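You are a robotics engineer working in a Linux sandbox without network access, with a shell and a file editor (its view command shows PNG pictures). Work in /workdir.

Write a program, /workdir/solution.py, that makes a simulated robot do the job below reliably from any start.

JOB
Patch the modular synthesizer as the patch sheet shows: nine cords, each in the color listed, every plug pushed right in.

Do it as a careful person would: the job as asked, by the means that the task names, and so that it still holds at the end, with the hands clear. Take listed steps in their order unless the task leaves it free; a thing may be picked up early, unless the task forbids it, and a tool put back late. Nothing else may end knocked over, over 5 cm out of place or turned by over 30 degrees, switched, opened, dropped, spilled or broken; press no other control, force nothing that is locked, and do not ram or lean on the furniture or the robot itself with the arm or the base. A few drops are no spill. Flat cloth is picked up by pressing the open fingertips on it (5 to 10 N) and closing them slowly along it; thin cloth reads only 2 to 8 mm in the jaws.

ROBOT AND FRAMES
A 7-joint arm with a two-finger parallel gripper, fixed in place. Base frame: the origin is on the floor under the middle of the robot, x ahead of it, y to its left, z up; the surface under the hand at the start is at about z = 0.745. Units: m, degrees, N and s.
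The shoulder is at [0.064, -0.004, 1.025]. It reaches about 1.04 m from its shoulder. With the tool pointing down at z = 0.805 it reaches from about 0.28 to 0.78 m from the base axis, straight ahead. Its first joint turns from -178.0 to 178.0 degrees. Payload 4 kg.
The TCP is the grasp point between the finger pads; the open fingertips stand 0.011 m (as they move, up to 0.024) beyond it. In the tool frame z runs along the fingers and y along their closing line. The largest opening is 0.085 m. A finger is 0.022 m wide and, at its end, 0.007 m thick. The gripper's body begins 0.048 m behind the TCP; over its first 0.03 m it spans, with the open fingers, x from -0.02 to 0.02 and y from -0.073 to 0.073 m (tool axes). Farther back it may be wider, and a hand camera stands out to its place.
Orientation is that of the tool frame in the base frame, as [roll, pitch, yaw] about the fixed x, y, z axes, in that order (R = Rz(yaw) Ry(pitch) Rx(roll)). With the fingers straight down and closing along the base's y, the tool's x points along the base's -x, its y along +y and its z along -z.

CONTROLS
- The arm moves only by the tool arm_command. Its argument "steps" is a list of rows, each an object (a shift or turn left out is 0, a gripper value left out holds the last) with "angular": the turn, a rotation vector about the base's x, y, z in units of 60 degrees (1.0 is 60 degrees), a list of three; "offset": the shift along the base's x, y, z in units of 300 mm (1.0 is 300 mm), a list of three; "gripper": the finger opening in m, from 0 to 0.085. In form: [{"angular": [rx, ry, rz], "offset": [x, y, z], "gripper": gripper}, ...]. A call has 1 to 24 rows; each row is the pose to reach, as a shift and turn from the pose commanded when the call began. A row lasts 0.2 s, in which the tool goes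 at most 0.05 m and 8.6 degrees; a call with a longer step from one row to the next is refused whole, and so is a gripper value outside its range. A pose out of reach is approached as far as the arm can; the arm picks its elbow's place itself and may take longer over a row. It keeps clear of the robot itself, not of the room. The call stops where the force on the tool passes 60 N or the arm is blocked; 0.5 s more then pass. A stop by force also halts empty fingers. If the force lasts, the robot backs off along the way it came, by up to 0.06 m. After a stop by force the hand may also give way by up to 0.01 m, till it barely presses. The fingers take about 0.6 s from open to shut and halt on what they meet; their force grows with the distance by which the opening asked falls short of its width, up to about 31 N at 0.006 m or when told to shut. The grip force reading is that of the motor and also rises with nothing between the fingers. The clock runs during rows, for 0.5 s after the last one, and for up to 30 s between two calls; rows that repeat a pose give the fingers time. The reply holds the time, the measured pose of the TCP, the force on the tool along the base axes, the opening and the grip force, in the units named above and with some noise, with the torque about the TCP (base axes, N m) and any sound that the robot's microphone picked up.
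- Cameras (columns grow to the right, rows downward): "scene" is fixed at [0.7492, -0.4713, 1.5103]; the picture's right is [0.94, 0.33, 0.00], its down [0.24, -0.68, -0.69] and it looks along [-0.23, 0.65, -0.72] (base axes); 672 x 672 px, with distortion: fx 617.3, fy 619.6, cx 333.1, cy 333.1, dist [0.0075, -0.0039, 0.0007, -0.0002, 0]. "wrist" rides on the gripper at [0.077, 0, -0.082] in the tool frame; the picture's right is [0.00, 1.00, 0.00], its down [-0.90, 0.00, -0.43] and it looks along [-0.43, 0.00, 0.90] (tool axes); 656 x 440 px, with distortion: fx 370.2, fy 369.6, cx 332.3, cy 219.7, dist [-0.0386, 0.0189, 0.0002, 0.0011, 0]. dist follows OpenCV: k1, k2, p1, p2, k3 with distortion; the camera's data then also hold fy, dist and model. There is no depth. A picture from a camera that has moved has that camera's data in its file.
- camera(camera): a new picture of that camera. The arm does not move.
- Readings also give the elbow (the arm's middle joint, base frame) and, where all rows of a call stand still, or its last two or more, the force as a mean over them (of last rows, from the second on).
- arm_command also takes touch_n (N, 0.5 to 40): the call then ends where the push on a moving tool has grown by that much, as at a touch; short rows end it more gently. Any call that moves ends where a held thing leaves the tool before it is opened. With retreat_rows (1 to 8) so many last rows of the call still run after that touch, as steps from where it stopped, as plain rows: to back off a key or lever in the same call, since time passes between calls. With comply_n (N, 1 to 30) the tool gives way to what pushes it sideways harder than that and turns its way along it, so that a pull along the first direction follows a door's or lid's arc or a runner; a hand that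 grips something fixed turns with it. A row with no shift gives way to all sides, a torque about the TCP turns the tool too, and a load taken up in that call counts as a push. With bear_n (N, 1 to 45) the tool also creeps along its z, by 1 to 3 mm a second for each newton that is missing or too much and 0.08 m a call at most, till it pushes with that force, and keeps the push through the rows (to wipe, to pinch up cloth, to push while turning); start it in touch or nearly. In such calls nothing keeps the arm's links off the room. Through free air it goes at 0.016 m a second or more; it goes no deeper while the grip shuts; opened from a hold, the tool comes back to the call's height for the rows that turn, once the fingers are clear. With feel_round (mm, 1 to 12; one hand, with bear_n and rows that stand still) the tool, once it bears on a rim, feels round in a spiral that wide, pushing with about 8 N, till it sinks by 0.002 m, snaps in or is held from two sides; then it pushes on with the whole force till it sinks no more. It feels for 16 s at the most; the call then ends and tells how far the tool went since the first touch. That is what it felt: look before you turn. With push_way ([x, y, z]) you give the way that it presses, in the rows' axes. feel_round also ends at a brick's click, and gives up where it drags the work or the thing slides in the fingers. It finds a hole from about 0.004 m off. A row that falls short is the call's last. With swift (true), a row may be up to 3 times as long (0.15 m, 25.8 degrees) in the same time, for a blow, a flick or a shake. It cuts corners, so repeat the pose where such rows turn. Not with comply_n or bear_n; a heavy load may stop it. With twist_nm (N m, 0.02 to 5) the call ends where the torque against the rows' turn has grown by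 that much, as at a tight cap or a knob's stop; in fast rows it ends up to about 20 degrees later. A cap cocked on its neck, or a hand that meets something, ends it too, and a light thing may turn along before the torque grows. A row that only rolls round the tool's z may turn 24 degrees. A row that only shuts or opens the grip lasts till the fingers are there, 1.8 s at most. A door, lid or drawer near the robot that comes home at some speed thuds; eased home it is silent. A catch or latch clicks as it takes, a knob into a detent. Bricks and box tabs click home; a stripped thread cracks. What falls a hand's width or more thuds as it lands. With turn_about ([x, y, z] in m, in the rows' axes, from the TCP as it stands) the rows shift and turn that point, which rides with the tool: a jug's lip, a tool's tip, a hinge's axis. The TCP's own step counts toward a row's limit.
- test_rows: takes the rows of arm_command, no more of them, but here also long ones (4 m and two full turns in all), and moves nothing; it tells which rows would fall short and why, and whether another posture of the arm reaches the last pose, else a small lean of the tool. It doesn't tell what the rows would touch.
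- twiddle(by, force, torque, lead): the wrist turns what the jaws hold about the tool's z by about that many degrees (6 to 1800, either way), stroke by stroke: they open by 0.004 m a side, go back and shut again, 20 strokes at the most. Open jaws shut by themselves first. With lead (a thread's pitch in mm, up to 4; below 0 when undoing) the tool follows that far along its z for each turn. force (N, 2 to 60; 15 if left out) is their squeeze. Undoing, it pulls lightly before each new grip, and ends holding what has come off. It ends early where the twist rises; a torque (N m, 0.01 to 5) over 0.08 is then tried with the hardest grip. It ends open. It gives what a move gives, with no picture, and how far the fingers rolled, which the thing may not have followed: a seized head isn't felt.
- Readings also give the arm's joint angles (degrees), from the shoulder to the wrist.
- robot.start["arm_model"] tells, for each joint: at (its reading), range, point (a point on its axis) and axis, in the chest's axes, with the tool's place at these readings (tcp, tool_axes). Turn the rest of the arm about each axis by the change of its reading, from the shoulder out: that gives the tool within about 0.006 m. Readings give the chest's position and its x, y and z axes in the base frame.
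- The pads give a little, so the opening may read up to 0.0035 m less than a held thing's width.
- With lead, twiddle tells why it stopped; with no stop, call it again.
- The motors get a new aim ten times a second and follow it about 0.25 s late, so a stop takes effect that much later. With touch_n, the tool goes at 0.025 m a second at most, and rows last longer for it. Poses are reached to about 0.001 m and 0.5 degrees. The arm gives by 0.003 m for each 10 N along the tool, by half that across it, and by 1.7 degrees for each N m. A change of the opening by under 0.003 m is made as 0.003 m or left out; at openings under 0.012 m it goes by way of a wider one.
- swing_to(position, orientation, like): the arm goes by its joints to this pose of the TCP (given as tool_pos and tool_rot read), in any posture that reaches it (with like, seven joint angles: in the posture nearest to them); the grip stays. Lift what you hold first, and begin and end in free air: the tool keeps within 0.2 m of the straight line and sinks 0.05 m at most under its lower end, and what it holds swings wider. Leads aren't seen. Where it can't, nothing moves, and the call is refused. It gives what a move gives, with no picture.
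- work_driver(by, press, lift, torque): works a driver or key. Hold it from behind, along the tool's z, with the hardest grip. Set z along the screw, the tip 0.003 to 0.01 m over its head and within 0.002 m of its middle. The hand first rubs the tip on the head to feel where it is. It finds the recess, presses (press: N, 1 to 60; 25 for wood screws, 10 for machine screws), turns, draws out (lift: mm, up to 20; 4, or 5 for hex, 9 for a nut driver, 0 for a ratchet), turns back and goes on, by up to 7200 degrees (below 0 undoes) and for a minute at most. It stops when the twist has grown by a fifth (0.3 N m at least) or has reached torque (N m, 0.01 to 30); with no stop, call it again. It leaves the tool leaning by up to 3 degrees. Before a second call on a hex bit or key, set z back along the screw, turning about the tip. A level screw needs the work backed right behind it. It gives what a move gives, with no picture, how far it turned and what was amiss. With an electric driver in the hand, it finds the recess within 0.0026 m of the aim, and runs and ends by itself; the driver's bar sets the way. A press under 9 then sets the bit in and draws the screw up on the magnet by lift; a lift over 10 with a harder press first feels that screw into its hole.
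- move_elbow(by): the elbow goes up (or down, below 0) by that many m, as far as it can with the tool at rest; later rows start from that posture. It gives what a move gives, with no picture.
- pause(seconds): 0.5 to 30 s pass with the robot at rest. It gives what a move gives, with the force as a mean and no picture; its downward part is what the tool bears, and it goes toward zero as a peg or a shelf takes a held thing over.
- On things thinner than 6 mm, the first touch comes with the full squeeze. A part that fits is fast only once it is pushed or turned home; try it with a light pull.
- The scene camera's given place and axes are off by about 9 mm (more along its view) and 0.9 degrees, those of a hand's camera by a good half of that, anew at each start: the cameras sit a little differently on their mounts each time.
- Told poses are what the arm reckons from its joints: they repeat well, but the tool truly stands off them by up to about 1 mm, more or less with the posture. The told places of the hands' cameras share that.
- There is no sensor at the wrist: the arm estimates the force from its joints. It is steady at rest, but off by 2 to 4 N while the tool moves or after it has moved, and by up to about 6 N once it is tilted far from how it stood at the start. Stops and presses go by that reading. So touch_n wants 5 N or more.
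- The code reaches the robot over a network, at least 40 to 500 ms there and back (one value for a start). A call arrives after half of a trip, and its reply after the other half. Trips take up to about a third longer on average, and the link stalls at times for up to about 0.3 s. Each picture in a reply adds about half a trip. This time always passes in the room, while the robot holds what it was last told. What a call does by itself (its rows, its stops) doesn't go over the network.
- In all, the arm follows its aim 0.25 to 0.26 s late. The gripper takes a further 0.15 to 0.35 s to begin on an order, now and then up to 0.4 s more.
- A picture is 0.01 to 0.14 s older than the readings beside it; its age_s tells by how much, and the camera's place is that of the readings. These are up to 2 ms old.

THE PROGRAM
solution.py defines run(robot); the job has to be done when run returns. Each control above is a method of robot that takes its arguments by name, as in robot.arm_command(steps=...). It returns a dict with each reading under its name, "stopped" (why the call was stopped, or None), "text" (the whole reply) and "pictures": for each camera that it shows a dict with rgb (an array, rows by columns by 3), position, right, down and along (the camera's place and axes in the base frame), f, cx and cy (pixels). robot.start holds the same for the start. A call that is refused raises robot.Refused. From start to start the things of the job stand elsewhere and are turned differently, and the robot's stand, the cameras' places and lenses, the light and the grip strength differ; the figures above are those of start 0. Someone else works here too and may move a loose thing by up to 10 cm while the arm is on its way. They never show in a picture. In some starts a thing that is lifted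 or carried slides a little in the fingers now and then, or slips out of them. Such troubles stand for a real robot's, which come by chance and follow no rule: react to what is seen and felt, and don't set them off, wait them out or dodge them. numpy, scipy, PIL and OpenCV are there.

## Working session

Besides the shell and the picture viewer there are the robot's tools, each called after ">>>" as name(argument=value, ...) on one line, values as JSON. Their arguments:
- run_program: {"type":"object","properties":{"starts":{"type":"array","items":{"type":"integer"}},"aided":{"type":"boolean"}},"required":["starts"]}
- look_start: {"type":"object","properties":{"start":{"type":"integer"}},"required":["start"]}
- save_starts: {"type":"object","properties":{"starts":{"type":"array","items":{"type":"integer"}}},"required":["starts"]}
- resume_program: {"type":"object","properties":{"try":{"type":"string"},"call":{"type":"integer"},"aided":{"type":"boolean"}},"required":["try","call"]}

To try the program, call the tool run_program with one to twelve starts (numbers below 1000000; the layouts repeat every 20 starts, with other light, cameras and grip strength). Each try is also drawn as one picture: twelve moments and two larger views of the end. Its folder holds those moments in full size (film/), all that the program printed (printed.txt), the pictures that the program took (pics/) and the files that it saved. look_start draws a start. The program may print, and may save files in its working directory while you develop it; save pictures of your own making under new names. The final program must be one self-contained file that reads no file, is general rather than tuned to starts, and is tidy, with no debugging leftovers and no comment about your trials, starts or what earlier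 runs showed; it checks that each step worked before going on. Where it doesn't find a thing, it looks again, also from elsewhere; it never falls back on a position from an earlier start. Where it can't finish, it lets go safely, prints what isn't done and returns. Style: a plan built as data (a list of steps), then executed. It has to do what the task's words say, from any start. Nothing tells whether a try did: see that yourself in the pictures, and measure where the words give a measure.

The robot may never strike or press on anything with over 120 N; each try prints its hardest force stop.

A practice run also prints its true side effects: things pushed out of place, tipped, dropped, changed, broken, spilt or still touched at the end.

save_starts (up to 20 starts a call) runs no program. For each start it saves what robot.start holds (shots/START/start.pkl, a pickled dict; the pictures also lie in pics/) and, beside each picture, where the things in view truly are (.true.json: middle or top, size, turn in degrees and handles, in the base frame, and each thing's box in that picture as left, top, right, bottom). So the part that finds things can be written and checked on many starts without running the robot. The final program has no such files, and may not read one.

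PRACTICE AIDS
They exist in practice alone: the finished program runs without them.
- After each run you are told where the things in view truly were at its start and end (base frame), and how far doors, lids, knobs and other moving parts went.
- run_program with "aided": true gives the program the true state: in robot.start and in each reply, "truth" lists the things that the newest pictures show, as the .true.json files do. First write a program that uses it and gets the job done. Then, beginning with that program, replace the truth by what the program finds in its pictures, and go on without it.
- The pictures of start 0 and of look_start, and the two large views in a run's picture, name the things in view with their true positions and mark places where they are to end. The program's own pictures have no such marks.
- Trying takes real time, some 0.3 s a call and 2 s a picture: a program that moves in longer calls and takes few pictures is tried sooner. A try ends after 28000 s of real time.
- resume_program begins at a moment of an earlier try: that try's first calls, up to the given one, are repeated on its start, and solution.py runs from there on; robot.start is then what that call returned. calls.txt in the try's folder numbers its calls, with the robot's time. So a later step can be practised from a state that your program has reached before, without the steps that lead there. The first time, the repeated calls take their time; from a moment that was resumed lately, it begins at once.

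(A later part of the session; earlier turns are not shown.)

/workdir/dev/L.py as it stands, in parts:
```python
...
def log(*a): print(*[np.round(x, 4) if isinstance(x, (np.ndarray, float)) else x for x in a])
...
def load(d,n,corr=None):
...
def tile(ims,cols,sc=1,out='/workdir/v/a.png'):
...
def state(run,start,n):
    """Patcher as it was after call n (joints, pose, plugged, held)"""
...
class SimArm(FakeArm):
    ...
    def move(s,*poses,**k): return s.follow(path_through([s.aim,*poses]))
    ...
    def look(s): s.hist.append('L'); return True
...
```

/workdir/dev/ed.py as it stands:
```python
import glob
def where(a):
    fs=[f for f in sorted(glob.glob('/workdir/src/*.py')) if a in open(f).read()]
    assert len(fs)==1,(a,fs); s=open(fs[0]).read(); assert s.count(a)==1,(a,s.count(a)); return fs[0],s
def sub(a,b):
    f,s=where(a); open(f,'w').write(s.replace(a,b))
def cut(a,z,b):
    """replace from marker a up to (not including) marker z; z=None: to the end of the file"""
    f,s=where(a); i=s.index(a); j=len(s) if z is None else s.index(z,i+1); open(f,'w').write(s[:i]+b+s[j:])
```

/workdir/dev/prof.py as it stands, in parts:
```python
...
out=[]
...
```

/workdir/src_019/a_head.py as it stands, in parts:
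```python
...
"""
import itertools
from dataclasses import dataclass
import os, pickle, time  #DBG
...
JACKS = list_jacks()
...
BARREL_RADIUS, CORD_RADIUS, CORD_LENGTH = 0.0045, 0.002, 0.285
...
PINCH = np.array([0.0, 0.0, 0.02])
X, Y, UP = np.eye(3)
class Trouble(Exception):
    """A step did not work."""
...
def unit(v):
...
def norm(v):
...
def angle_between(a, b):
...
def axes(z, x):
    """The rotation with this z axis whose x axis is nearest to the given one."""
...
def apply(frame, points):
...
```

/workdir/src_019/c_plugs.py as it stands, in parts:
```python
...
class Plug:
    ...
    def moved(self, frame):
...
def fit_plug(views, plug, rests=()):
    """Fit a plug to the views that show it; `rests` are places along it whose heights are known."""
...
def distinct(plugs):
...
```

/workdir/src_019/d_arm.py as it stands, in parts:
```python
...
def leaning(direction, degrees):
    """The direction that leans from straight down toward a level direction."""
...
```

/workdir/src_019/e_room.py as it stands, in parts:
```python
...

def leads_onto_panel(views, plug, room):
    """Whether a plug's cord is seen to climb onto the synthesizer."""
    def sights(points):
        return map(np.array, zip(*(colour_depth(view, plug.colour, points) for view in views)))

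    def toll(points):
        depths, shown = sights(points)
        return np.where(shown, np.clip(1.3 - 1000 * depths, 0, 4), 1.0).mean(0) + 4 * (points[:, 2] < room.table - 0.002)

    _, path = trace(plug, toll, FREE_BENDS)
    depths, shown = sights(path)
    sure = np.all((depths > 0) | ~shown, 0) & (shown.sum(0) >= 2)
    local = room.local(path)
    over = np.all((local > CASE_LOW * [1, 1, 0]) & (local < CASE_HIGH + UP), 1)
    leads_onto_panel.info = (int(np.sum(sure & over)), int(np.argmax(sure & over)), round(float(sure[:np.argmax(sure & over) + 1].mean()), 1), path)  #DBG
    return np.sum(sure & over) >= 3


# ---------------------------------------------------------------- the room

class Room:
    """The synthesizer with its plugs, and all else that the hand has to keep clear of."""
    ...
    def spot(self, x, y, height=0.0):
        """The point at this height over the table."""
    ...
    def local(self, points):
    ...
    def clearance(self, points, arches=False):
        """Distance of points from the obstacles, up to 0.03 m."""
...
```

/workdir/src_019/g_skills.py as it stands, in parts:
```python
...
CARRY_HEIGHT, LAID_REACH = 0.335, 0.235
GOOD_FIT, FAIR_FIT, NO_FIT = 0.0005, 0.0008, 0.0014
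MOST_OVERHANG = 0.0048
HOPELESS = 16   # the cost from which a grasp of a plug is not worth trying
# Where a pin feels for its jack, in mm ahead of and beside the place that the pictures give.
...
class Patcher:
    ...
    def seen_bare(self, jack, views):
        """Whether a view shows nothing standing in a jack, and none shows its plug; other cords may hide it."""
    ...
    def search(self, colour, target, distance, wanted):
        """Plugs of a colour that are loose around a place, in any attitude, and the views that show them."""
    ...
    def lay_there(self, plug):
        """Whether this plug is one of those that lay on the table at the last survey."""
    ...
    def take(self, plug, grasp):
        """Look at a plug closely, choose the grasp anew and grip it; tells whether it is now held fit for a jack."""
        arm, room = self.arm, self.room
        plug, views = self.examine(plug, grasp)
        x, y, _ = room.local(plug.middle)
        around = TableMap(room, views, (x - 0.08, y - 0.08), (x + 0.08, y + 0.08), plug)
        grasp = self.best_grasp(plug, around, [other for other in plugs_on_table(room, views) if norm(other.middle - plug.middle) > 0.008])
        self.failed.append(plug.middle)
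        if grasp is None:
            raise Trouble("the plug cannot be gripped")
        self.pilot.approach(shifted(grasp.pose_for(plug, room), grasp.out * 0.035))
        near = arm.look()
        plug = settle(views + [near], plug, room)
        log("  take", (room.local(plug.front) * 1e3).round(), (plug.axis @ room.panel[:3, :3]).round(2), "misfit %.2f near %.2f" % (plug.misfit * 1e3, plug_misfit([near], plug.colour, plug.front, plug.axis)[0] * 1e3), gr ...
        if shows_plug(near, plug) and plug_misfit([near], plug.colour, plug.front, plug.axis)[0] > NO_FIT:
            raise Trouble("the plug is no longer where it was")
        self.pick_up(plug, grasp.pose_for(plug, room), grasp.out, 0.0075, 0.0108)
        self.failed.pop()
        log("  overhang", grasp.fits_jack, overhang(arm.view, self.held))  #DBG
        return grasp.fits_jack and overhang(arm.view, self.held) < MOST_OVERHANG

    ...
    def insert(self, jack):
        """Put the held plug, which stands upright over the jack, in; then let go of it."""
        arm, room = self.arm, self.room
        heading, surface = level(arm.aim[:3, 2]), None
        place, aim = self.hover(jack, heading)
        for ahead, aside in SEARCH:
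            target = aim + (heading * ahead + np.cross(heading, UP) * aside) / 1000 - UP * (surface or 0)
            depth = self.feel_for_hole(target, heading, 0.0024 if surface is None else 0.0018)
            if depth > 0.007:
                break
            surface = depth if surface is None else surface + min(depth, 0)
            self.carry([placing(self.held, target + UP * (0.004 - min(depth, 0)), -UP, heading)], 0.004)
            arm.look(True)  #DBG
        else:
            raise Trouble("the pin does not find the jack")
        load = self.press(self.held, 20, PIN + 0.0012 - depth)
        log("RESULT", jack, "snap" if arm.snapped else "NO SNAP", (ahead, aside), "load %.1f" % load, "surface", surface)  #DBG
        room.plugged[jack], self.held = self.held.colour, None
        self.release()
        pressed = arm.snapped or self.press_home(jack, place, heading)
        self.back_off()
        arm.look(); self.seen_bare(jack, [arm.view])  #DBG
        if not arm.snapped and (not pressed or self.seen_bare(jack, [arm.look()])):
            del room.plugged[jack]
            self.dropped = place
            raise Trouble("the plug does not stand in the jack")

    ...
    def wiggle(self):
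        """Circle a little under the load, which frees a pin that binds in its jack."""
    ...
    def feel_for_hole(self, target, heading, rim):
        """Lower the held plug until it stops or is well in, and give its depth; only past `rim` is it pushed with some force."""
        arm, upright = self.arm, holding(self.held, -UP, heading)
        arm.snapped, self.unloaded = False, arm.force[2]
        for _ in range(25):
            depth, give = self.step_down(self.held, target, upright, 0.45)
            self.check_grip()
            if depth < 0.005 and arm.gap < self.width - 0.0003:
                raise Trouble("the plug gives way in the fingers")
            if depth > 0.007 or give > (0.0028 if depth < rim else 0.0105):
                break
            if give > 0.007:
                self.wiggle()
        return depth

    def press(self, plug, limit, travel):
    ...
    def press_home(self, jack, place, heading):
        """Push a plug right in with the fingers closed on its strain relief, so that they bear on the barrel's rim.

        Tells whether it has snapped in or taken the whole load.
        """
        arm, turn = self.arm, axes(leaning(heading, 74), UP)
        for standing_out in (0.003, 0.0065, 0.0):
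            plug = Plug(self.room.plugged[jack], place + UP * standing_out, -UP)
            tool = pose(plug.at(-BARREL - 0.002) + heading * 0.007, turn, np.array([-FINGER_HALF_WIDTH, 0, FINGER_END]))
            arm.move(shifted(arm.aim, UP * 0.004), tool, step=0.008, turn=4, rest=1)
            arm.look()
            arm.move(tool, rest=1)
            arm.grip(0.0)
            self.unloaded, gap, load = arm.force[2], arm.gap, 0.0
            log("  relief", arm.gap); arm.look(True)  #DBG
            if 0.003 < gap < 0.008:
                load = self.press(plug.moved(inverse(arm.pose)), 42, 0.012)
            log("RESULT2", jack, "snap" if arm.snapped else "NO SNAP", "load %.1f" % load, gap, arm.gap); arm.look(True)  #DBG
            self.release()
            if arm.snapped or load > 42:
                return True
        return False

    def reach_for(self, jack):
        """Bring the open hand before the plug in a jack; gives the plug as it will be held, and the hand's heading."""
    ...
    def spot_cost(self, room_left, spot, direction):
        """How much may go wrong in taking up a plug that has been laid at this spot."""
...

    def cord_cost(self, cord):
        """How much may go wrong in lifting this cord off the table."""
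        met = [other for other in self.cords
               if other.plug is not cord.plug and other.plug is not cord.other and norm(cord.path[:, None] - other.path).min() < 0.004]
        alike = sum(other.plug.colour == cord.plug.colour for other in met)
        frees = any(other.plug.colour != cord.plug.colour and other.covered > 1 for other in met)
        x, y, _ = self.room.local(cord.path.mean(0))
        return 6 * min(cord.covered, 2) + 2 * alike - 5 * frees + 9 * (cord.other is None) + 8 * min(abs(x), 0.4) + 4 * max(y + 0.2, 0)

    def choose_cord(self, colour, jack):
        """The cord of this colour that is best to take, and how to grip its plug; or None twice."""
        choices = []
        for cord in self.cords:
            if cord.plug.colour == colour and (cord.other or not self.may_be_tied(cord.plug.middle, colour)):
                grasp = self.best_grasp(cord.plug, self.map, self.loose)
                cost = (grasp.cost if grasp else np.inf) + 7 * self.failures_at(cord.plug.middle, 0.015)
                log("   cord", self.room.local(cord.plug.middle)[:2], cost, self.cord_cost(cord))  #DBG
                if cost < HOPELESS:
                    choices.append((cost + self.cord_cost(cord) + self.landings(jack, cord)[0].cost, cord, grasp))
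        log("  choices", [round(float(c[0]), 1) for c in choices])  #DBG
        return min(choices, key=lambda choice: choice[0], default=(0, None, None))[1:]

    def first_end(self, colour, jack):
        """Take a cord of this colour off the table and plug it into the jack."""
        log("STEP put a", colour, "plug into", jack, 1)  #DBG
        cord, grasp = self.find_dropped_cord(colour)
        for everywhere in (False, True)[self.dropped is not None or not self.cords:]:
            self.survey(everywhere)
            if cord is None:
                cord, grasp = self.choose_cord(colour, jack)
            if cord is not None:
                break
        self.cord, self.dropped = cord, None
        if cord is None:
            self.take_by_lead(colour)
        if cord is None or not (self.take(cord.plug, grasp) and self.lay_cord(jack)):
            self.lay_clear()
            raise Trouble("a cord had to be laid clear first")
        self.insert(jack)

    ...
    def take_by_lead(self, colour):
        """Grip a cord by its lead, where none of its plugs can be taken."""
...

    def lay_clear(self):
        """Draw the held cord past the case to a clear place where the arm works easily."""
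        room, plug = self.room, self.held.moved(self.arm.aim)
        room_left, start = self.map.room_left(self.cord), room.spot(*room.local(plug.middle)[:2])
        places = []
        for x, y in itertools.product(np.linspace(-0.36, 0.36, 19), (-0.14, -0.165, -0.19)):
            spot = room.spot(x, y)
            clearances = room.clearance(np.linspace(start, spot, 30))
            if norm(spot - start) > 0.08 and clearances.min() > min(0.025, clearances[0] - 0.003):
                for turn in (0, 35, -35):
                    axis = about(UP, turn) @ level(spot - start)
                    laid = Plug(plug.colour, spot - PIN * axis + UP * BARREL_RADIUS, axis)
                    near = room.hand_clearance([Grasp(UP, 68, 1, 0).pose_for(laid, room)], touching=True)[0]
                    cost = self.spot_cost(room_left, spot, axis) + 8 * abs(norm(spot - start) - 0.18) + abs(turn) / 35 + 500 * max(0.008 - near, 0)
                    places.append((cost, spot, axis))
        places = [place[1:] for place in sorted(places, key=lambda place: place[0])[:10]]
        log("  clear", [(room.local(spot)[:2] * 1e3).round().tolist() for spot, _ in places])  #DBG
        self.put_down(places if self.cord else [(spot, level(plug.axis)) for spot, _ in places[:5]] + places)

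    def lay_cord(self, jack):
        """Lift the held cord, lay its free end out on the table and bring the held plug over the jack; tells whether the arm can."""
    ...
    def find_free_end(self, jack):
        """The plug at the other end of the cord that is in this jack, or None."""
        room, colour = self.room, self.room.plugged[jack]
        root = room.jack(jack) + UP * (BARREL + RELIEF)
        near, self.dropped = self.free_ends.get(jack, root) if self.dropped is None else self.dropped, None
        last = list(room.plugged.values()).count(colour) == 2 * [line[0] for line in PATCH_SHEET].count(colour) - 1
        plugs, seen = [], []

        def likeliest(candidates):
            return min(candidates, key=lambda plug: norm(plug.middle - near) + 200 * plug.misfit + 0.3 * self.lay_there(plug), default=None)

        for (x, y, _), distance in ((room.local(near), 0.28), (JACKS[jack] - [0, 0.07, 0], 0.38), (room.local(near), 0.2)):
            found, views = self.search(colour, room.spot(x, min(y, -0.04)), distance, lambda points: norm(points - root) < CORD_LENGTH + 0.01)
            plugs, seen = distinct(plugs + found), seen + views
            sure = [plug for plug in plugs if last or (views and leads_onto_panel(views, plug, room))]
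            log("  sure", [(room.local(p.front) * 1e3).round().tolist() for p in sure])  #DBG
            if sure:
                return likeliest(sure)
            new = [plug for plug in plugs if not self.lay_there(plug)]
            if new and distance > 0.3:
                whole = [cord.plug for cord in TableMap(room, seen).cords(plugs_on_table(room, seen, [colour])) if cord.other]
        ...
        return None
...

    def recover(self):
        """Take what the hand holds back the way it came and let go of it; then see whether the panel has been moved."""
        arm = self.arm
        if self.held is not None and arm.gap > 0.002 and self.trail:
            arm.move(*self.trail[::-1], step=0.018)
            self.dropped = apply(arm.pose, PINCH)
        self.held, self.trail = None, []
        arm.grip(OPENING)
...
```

View /workdir/v/a.png

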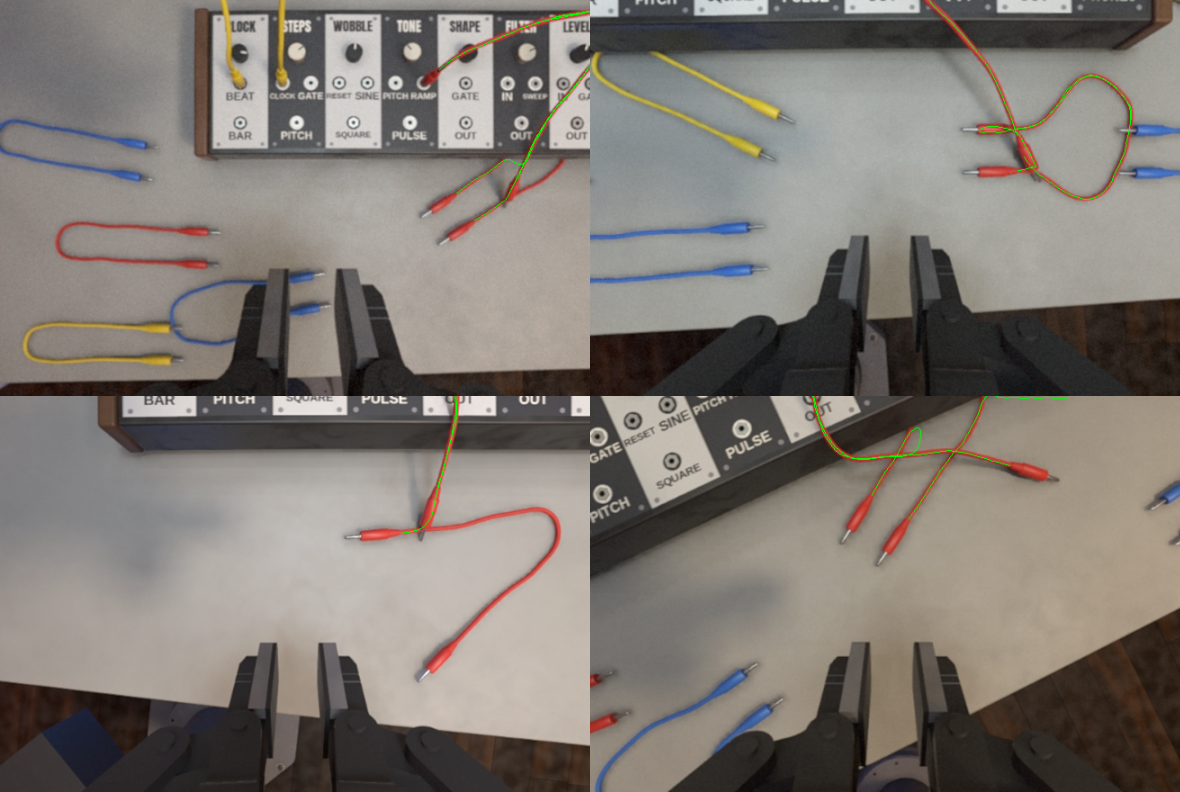

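```bash
cd /workdir/dev; cat > e.py <<'EOF'
from ed import *
# bend of the traced lead
sub('''def leads_onto_panel(views, plug, room):
    """Whether a plug's cord is seen to climb onto the synthesizer."""''','''def bend_to_panel(views, plug, room):
    """The sharpest bend, in degrees over 2 cm, of the lead that is seen to climb from a plug onto the synthesizer; 180 if none does.

    A sharp bend tells that the trace has gone over to another cord at a crossing.
    """''')
cut('''    leads_onto_panel.info =''','''

# ---------------------------------------------------------------- the room''','''    if np.sum(sure & over) < 3:
        return 180.0
    ways = np.vstack([np.tile(-plug.axis, (4, 1)), np.diff(path[:np.argmax(sure & over) + 2], axis=0)])
    return angle_between(ways[:-4], ways[4:]).max()
''')
cut('''        plugs, seen = [], []

        def likeliest''','''            new = [plug for plug in plugs if not self.lay_there(plug)]''','''        plugs, seen = [], []
        for (x, y, _), distance in ((room.local(near), 0.28), (JACKS[jack] - [0, 0.07, 0], 0.38), (room.local(near), 0.2)):
            found, views = self.search(colour, room.spot(x, min(y, -0.04)), distance, lambda points: norm(points - root) < CORD_LENGTH + 0.01)
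            plugs, seen = distinct(plugs + found), seen + views
            bends = [bend_to_panel(views, plug, room) if views else 180 for plug in plugs]
            sure = [(bend / 250 + norm(plug.middle - near) + 200 * plug.misfit + 0.3 * self.lay_there(plug), plug)
                    for bend, plug in zip(bends, plugs) if last or bend < SHARPEST_BEND]
            log("  sure", [(room.local(p.front) * 1e3).round().tolist() for _, p in sure]); log("  bends", np.round(bends))  #DBG
            if sure:
                return min(sure, key=lambda item: item[0])[1]
''')
sub('''MOST_OVERHANG = 0.0048
''','''MOST_OVERHANG, SHARPEST_BEND = 0.0048, 55
''')
# giving way, no resistance
sub('''            if depth < 0.005 and arm.gap < self.width - 0.0003:''','''            if depth < 0.005 and arm.gap < min(self.width - 0.0003, 2 * BARREL_RADIUS):''')
sub('''        """Lower the held plug until it stops or is well in, and give its depth; only past `rim` is it pushed with some force."""''','''        """Lower the held plug until it stops or is well in; only past `rim` is it pushed with some force.

        Gives the depth of its tip and how far the arm gives under the load.
        """''')
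sub('''                self.wiggle()
        return depth
''','''                self.wiggle()
        return depth, give
''')
sub('''            depth = self.feel_for_hole(''','''            depth, give = self.feel_for_hole(''')
sub('''        room.plugged[jack], self.held = self.held.colour, None
''','''        if not arm.snapped and give < 0.0018:
            raise Trouble("the pin has met no jack, so the plug has turned in the fingers")
        room.plugged[jack], self.held = self.held.colour, None
''')
sub('''        arm.look(); self.seen_bare(jack, [arm.view])  #DBG
''','')
# press home
sub('''        Tells whether it has snapped in or taken the whole load.
        """
        arm, turn = self.arm, axes(leaning(heading, 74), UP)''','''        Tells whether it has snapped in or at least stood firm under a load.
        """
        arm, turn, firm = self.arm, axes(leaning(heading, 74), UP), False''')
sub('''            if 0.003 < gap < 0.008:''','''            if 0.003 < gap < THICKEST_GRIP:''')
sub('''            if arm.snapped or load > 42:
                return True
        return False
''','''            if arm.snapped or load > 42:
                return True
            firm |= load > 15
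        return firm
''')
sub("grasp.out, 0.0075, 0.0108)","grasp.out, THINNEST_GRIP, THICKEST_GRIP)")
sub('''MOST_OVERHANG, SHARPEST_BEND = 0.0048, 55
''','''THINNEST_GRIP, THICKEST_GRIP = 0.0075, 0.0108    # of a plug's barrel
MOST_OVERHANG, SHARPEST_BEND = 0.0048, 55
''')
# pinned cords, crossings
cut('''    def cord_cost(self, cord):''','''    def choose_cord(''','''    def pinned_at(self, cord):
        """The point at which a cord runs under the case, or None."""
        under = (self.room.clearance(cord.path) < 0.006) & (cord.path[:, 2] < self.room.table + 0.003)
        return cord.path[under.argmax()] if under.any() else None

    def cord_cost(self, cord):
        """How much may go wrong in lifting this cord off the table; another that it crosses near that one's end slides off."""
        cost, frees = 6 * min(cord.covered, 2) + 9 * (cord.other is None or self.pinned_at(cord) is not None), False
        for other in self.cords:
            gaps = norm(cord.path[:, None] - other.path).min(0)
            if other.plug is not cord.plug and other.plug is not cord.other and gaps.min() < 0.004:
                alike = other.plug.colour == cord.plug.colour
                cost += alike * (1 + min(gaps.argmin(), len(gaps) - gaps.argmin()) / 10)
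                frees |= not alike and other.covered > 1
        x, y, _ = self.room.local(cord.path.mean(0))
        return cost - 5 * frees + 8 * min(abs(x), 0.4) + 4 * max(y + 0.2, 0)

''')
sub('''        if cord is None:
            self.take_by_lead(colour)
        if cord is None or not (self.take(cord.plug, grasp) and self.lay_cord(jack)):
            self.lay_clear()
''','''        pinned = cord and self.pinned_at(cord)
        log("  pinned", pinned)  #DBG
        if cord is None:
            self.take_by_lead(colour)
        if cord is None or not (self.take(cord.plug, grasp) and pinned is None and self.lay_cord(jack)):
            self.lay_clear(pinned)
''')
sub('''    def lay_clear(self):
        """Draw the held cord past the case to a clear place where the arm works easily."""''','''    def lay_clear(self, pinned=None):
        """Draw the held cord past the case to a clear place where the arm works easily, and away from where it is pinned."""''')
sub('''            clearances = room.clearance(np.linspace(start, spot, 30))
''','''            clearances = room.clearance(np.linspace(start, spot, 30))
            short = 0 if pinned is None else max(0.17 - norm(spot - pinned) + norm(start - pinned), 0)
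''')
sub('''                    cost = self.spot_cost(room_left, spot, axis) + 8 * abs(norm(spot - start) - 0.18) + abs(turn) / 35 + 500 * max(0.008 - near, 0)
''','''                    cost = (self.spot_cost(room_left, spot, axis) + 8 * abs(norm(spot - start) - 0.18) + 50 * short + abs(turn) / 35
                            + 500 * max(0.008 - near, 0))
''')
# recovery
sub('''    def recover(self):
        """Take what the hand holds back the way it came and let go of it; then see whether the panel has been moved."""
        arm = self.arm
        if self.held is not None and arm.gap > 0.002 and self.trail:
            arm.move(*self.trail[::-1], step=0.018)
            self.dropped = apply(arm.pose, PINCH)
''','''    def take_back(self):
        """Take the held plug back the way it came; where its cord hung free, lay that out from there, so that it forms no loop."""
        high = [k for k, tool in enumerate(self.trail) if apply(tool, PINCH)[2] > self.room.table + CARRY_HEIGHT - 0.035]
        if high:
            self.arm.move(*self.trail[high[-1]:][::-1], step=0.018)
            del self.trail[high[-1] + 1:]
            with contextlib.suppress(Trouble):
                self.lay_clear()
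        if self.held is not None:
            self.arm.move(*self.trail[::-1], step=0.018)
        self.dropped = apply(self.arm.pose, PINCH)

    def recover(self):
        """Put back what the hand holds and let go of it; then see whether the panel has been moved."""
        arm = self.arm
        if self.held is not None and arm.gap > 0.002 and self.trail:
            self.take_back()
''')
sub('''import itertools
''','''import contextlib
import itertools
''')
EOF
python3 e.py; cat > t64.py <<'EOF'
import L
from L import *
L.log=lambda *a: None
from multiprocessing import Pool
def job(d):
    s=int(d.split('start')[1]); run=int(d.split('/')[-1][:3]); lines=open(d+'/log.txt').read().split('\n'); out=[]
    for i,l in enumerate(lines):
        if l.startswith('STEP'): colour=l.split()[3]
        if l.startswith('  search'): ns=eval(re.search(r'(\[[^\]]*\])',l).group(1)); found=re.findall(r'\[([^\],]*)\]\[([^\]]*)\]',l)
        if l.startswith('  sure') and found:
            sure=eval(l[7:])
            if not sure: continue
            p=state(run,s,ns[-1]); vs=[load(d,n) for n in ns]
            for f,a in found:
                f=np.array(f.split(),float)
                if min(norm(f-np.array(q)) for q in sure)<1:
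                    q=fit_plug(vs,Plug(colour,apply(p.room.panel,f/1e3),p.room.panel[:3,:3]@unit(np.array(a.split(),float))))
                    out.append((round(bend_to_panel(vs,q,p.room)),run,s,ns[0],f.tolist(),len(sure)))
    return out
with Pool(2) as P:
    R=sum(P.map(job,sorted(glob.glob('/workdir/runs/019_start*')+glob.glob('/workdir/runs/018_start*')),1),[])
b=np.array([r[0] for r in R]); print(len(b),np.histogram(b,[0,20,30,40,45,50,55,60,70,90,179,181]))
for r in sorted(R):
    if 50<r[0]<180 or r[5]>1: print(r)
EOF
timeout 570 python3 t64.py; python3 - <<'EOF'
exec(open('prof.py').read().split("ok=[o")[0])
print(sorted(round(o[4],1) for o in out if o[0] and not o[1])[:10])
EOF
```

```text
235 (array([42, 22, 14, 14, 20,  8,  4,  3,  2, 14, 92]), array([  0,  20,  30,  40,  45,  50,  55,  60,  70,  90, 179, 181]))
(13, 18, 56, 1428, [12.0, -137.0, -43.0], 2)
(13, 19, 61, 399, [151.0, -171.0, -41.0], 2)
(13, 19, 77, 997, [155.0, -118.0, -41.0], 2)
(16, 19, 77, 997, [15.0, -13.0, -11.0], 2)
(17, 19, 61, 1475, [8.0, 7.0, -34.0], 2)
(28, 19, 62, 684, [17.0, -136.0, -44.0], 2)
(33, 18, 56, 1428, [79.0, -154.0, -41.0], 2)
(51, 18, 57, 627, [75.0, -152.0, -46.0], 1)
(51, 18, 57, 1061, [-175.0, -155.0, -44.0], 1)
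(51, 19, 61, 1475, [231.0, -153.0, -45.0], 2)
(52, 18, 41, 1608, [-352.0, -121.0, -45.0], 1)
(52, 19, 74, 1428, [348.0, -123.0, -46.0], 1)
(52, 19, 76, 360, [178.0, -151.0, -46.0], 2)
(54, 18, 55, 480, [150.0, -141.0, -47.0], 1)
(55, 19, 72, 1195, [27.0, -123.0, -42.0], 1)
(56, 18, 58, 183, [177.0, -153.0, -47.0], 1)
(56, 19, 73, 181, [177.0, -151.0, -46.0], 1)
(58, 18, 57, 1182, [67.0, -136.0, -43.0], 1)
(60, 18, 57, 406, [137.0, -172.0, -45.0], 1)
(67, 19, 63, 570, [-206.0, -177.0, -44.0], 1)
(69, 19, 62, 684, [-36.0, -142.0, -46.0], 2)
(75, 19, 60, 582, [74.0, -100.0, -41.0], 1)
(87, 19, 67, 1257, [92.0, -77.0, -44.0], 1)
(91, 18, 53, 983, [-62.0, -84.0, -44.0], 1)
(99, 19, 67, 1675, [160.0, -75.0, -46.0], 1)
(100, 19, 76, 360, [11.0, -124.0, -47.0], 2)
(109, 18, 53, 846, [-180.0, -73.0, -44.0], 1)
(110, 18, 53, 787, [-174.0, -73.0, -45.0], 1)
(110, 19, 61, 399, [107.0, -173.0, -45.0], 2)
(118, 19, 67, 855, [98.0, -83.0, -47.0], 1)
(120, 19, 67, 2506, [170.0, -73.0, -43.0], 2)
(120, 19, 67, 2588, [169.0, -71.0, -47.0], 1)
(120, 19, 67, 2654, [169.0, -71.0, -47.0], 1)
(122, 19, 67, 2643, [169.0, -71.0, -47.0], 1)
(123, 19, 67, 2599, [169.0, -71.0, -47.0], 1)
(123, 19, 67, 2632, [169.0, -72.0, -46.0], 1)
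(134, 19, 67, 2610, [169.0, -71.0, -46.0], 1)
(180, 18, 56, 1040, [24.0, -162.0, -38.0], 2)
(180, 18, 56, 1040, [24.0, -158.0, -48.0], 2)
[np.float64(-0.1), np.float64(2.6), np.float64(2.6), np.float64(2.7), np.float64(2.8), np.float64(2.9), np.float64(3.0), np.float64(3.0), np.float64(3.1), np.float64(3.2)]
```

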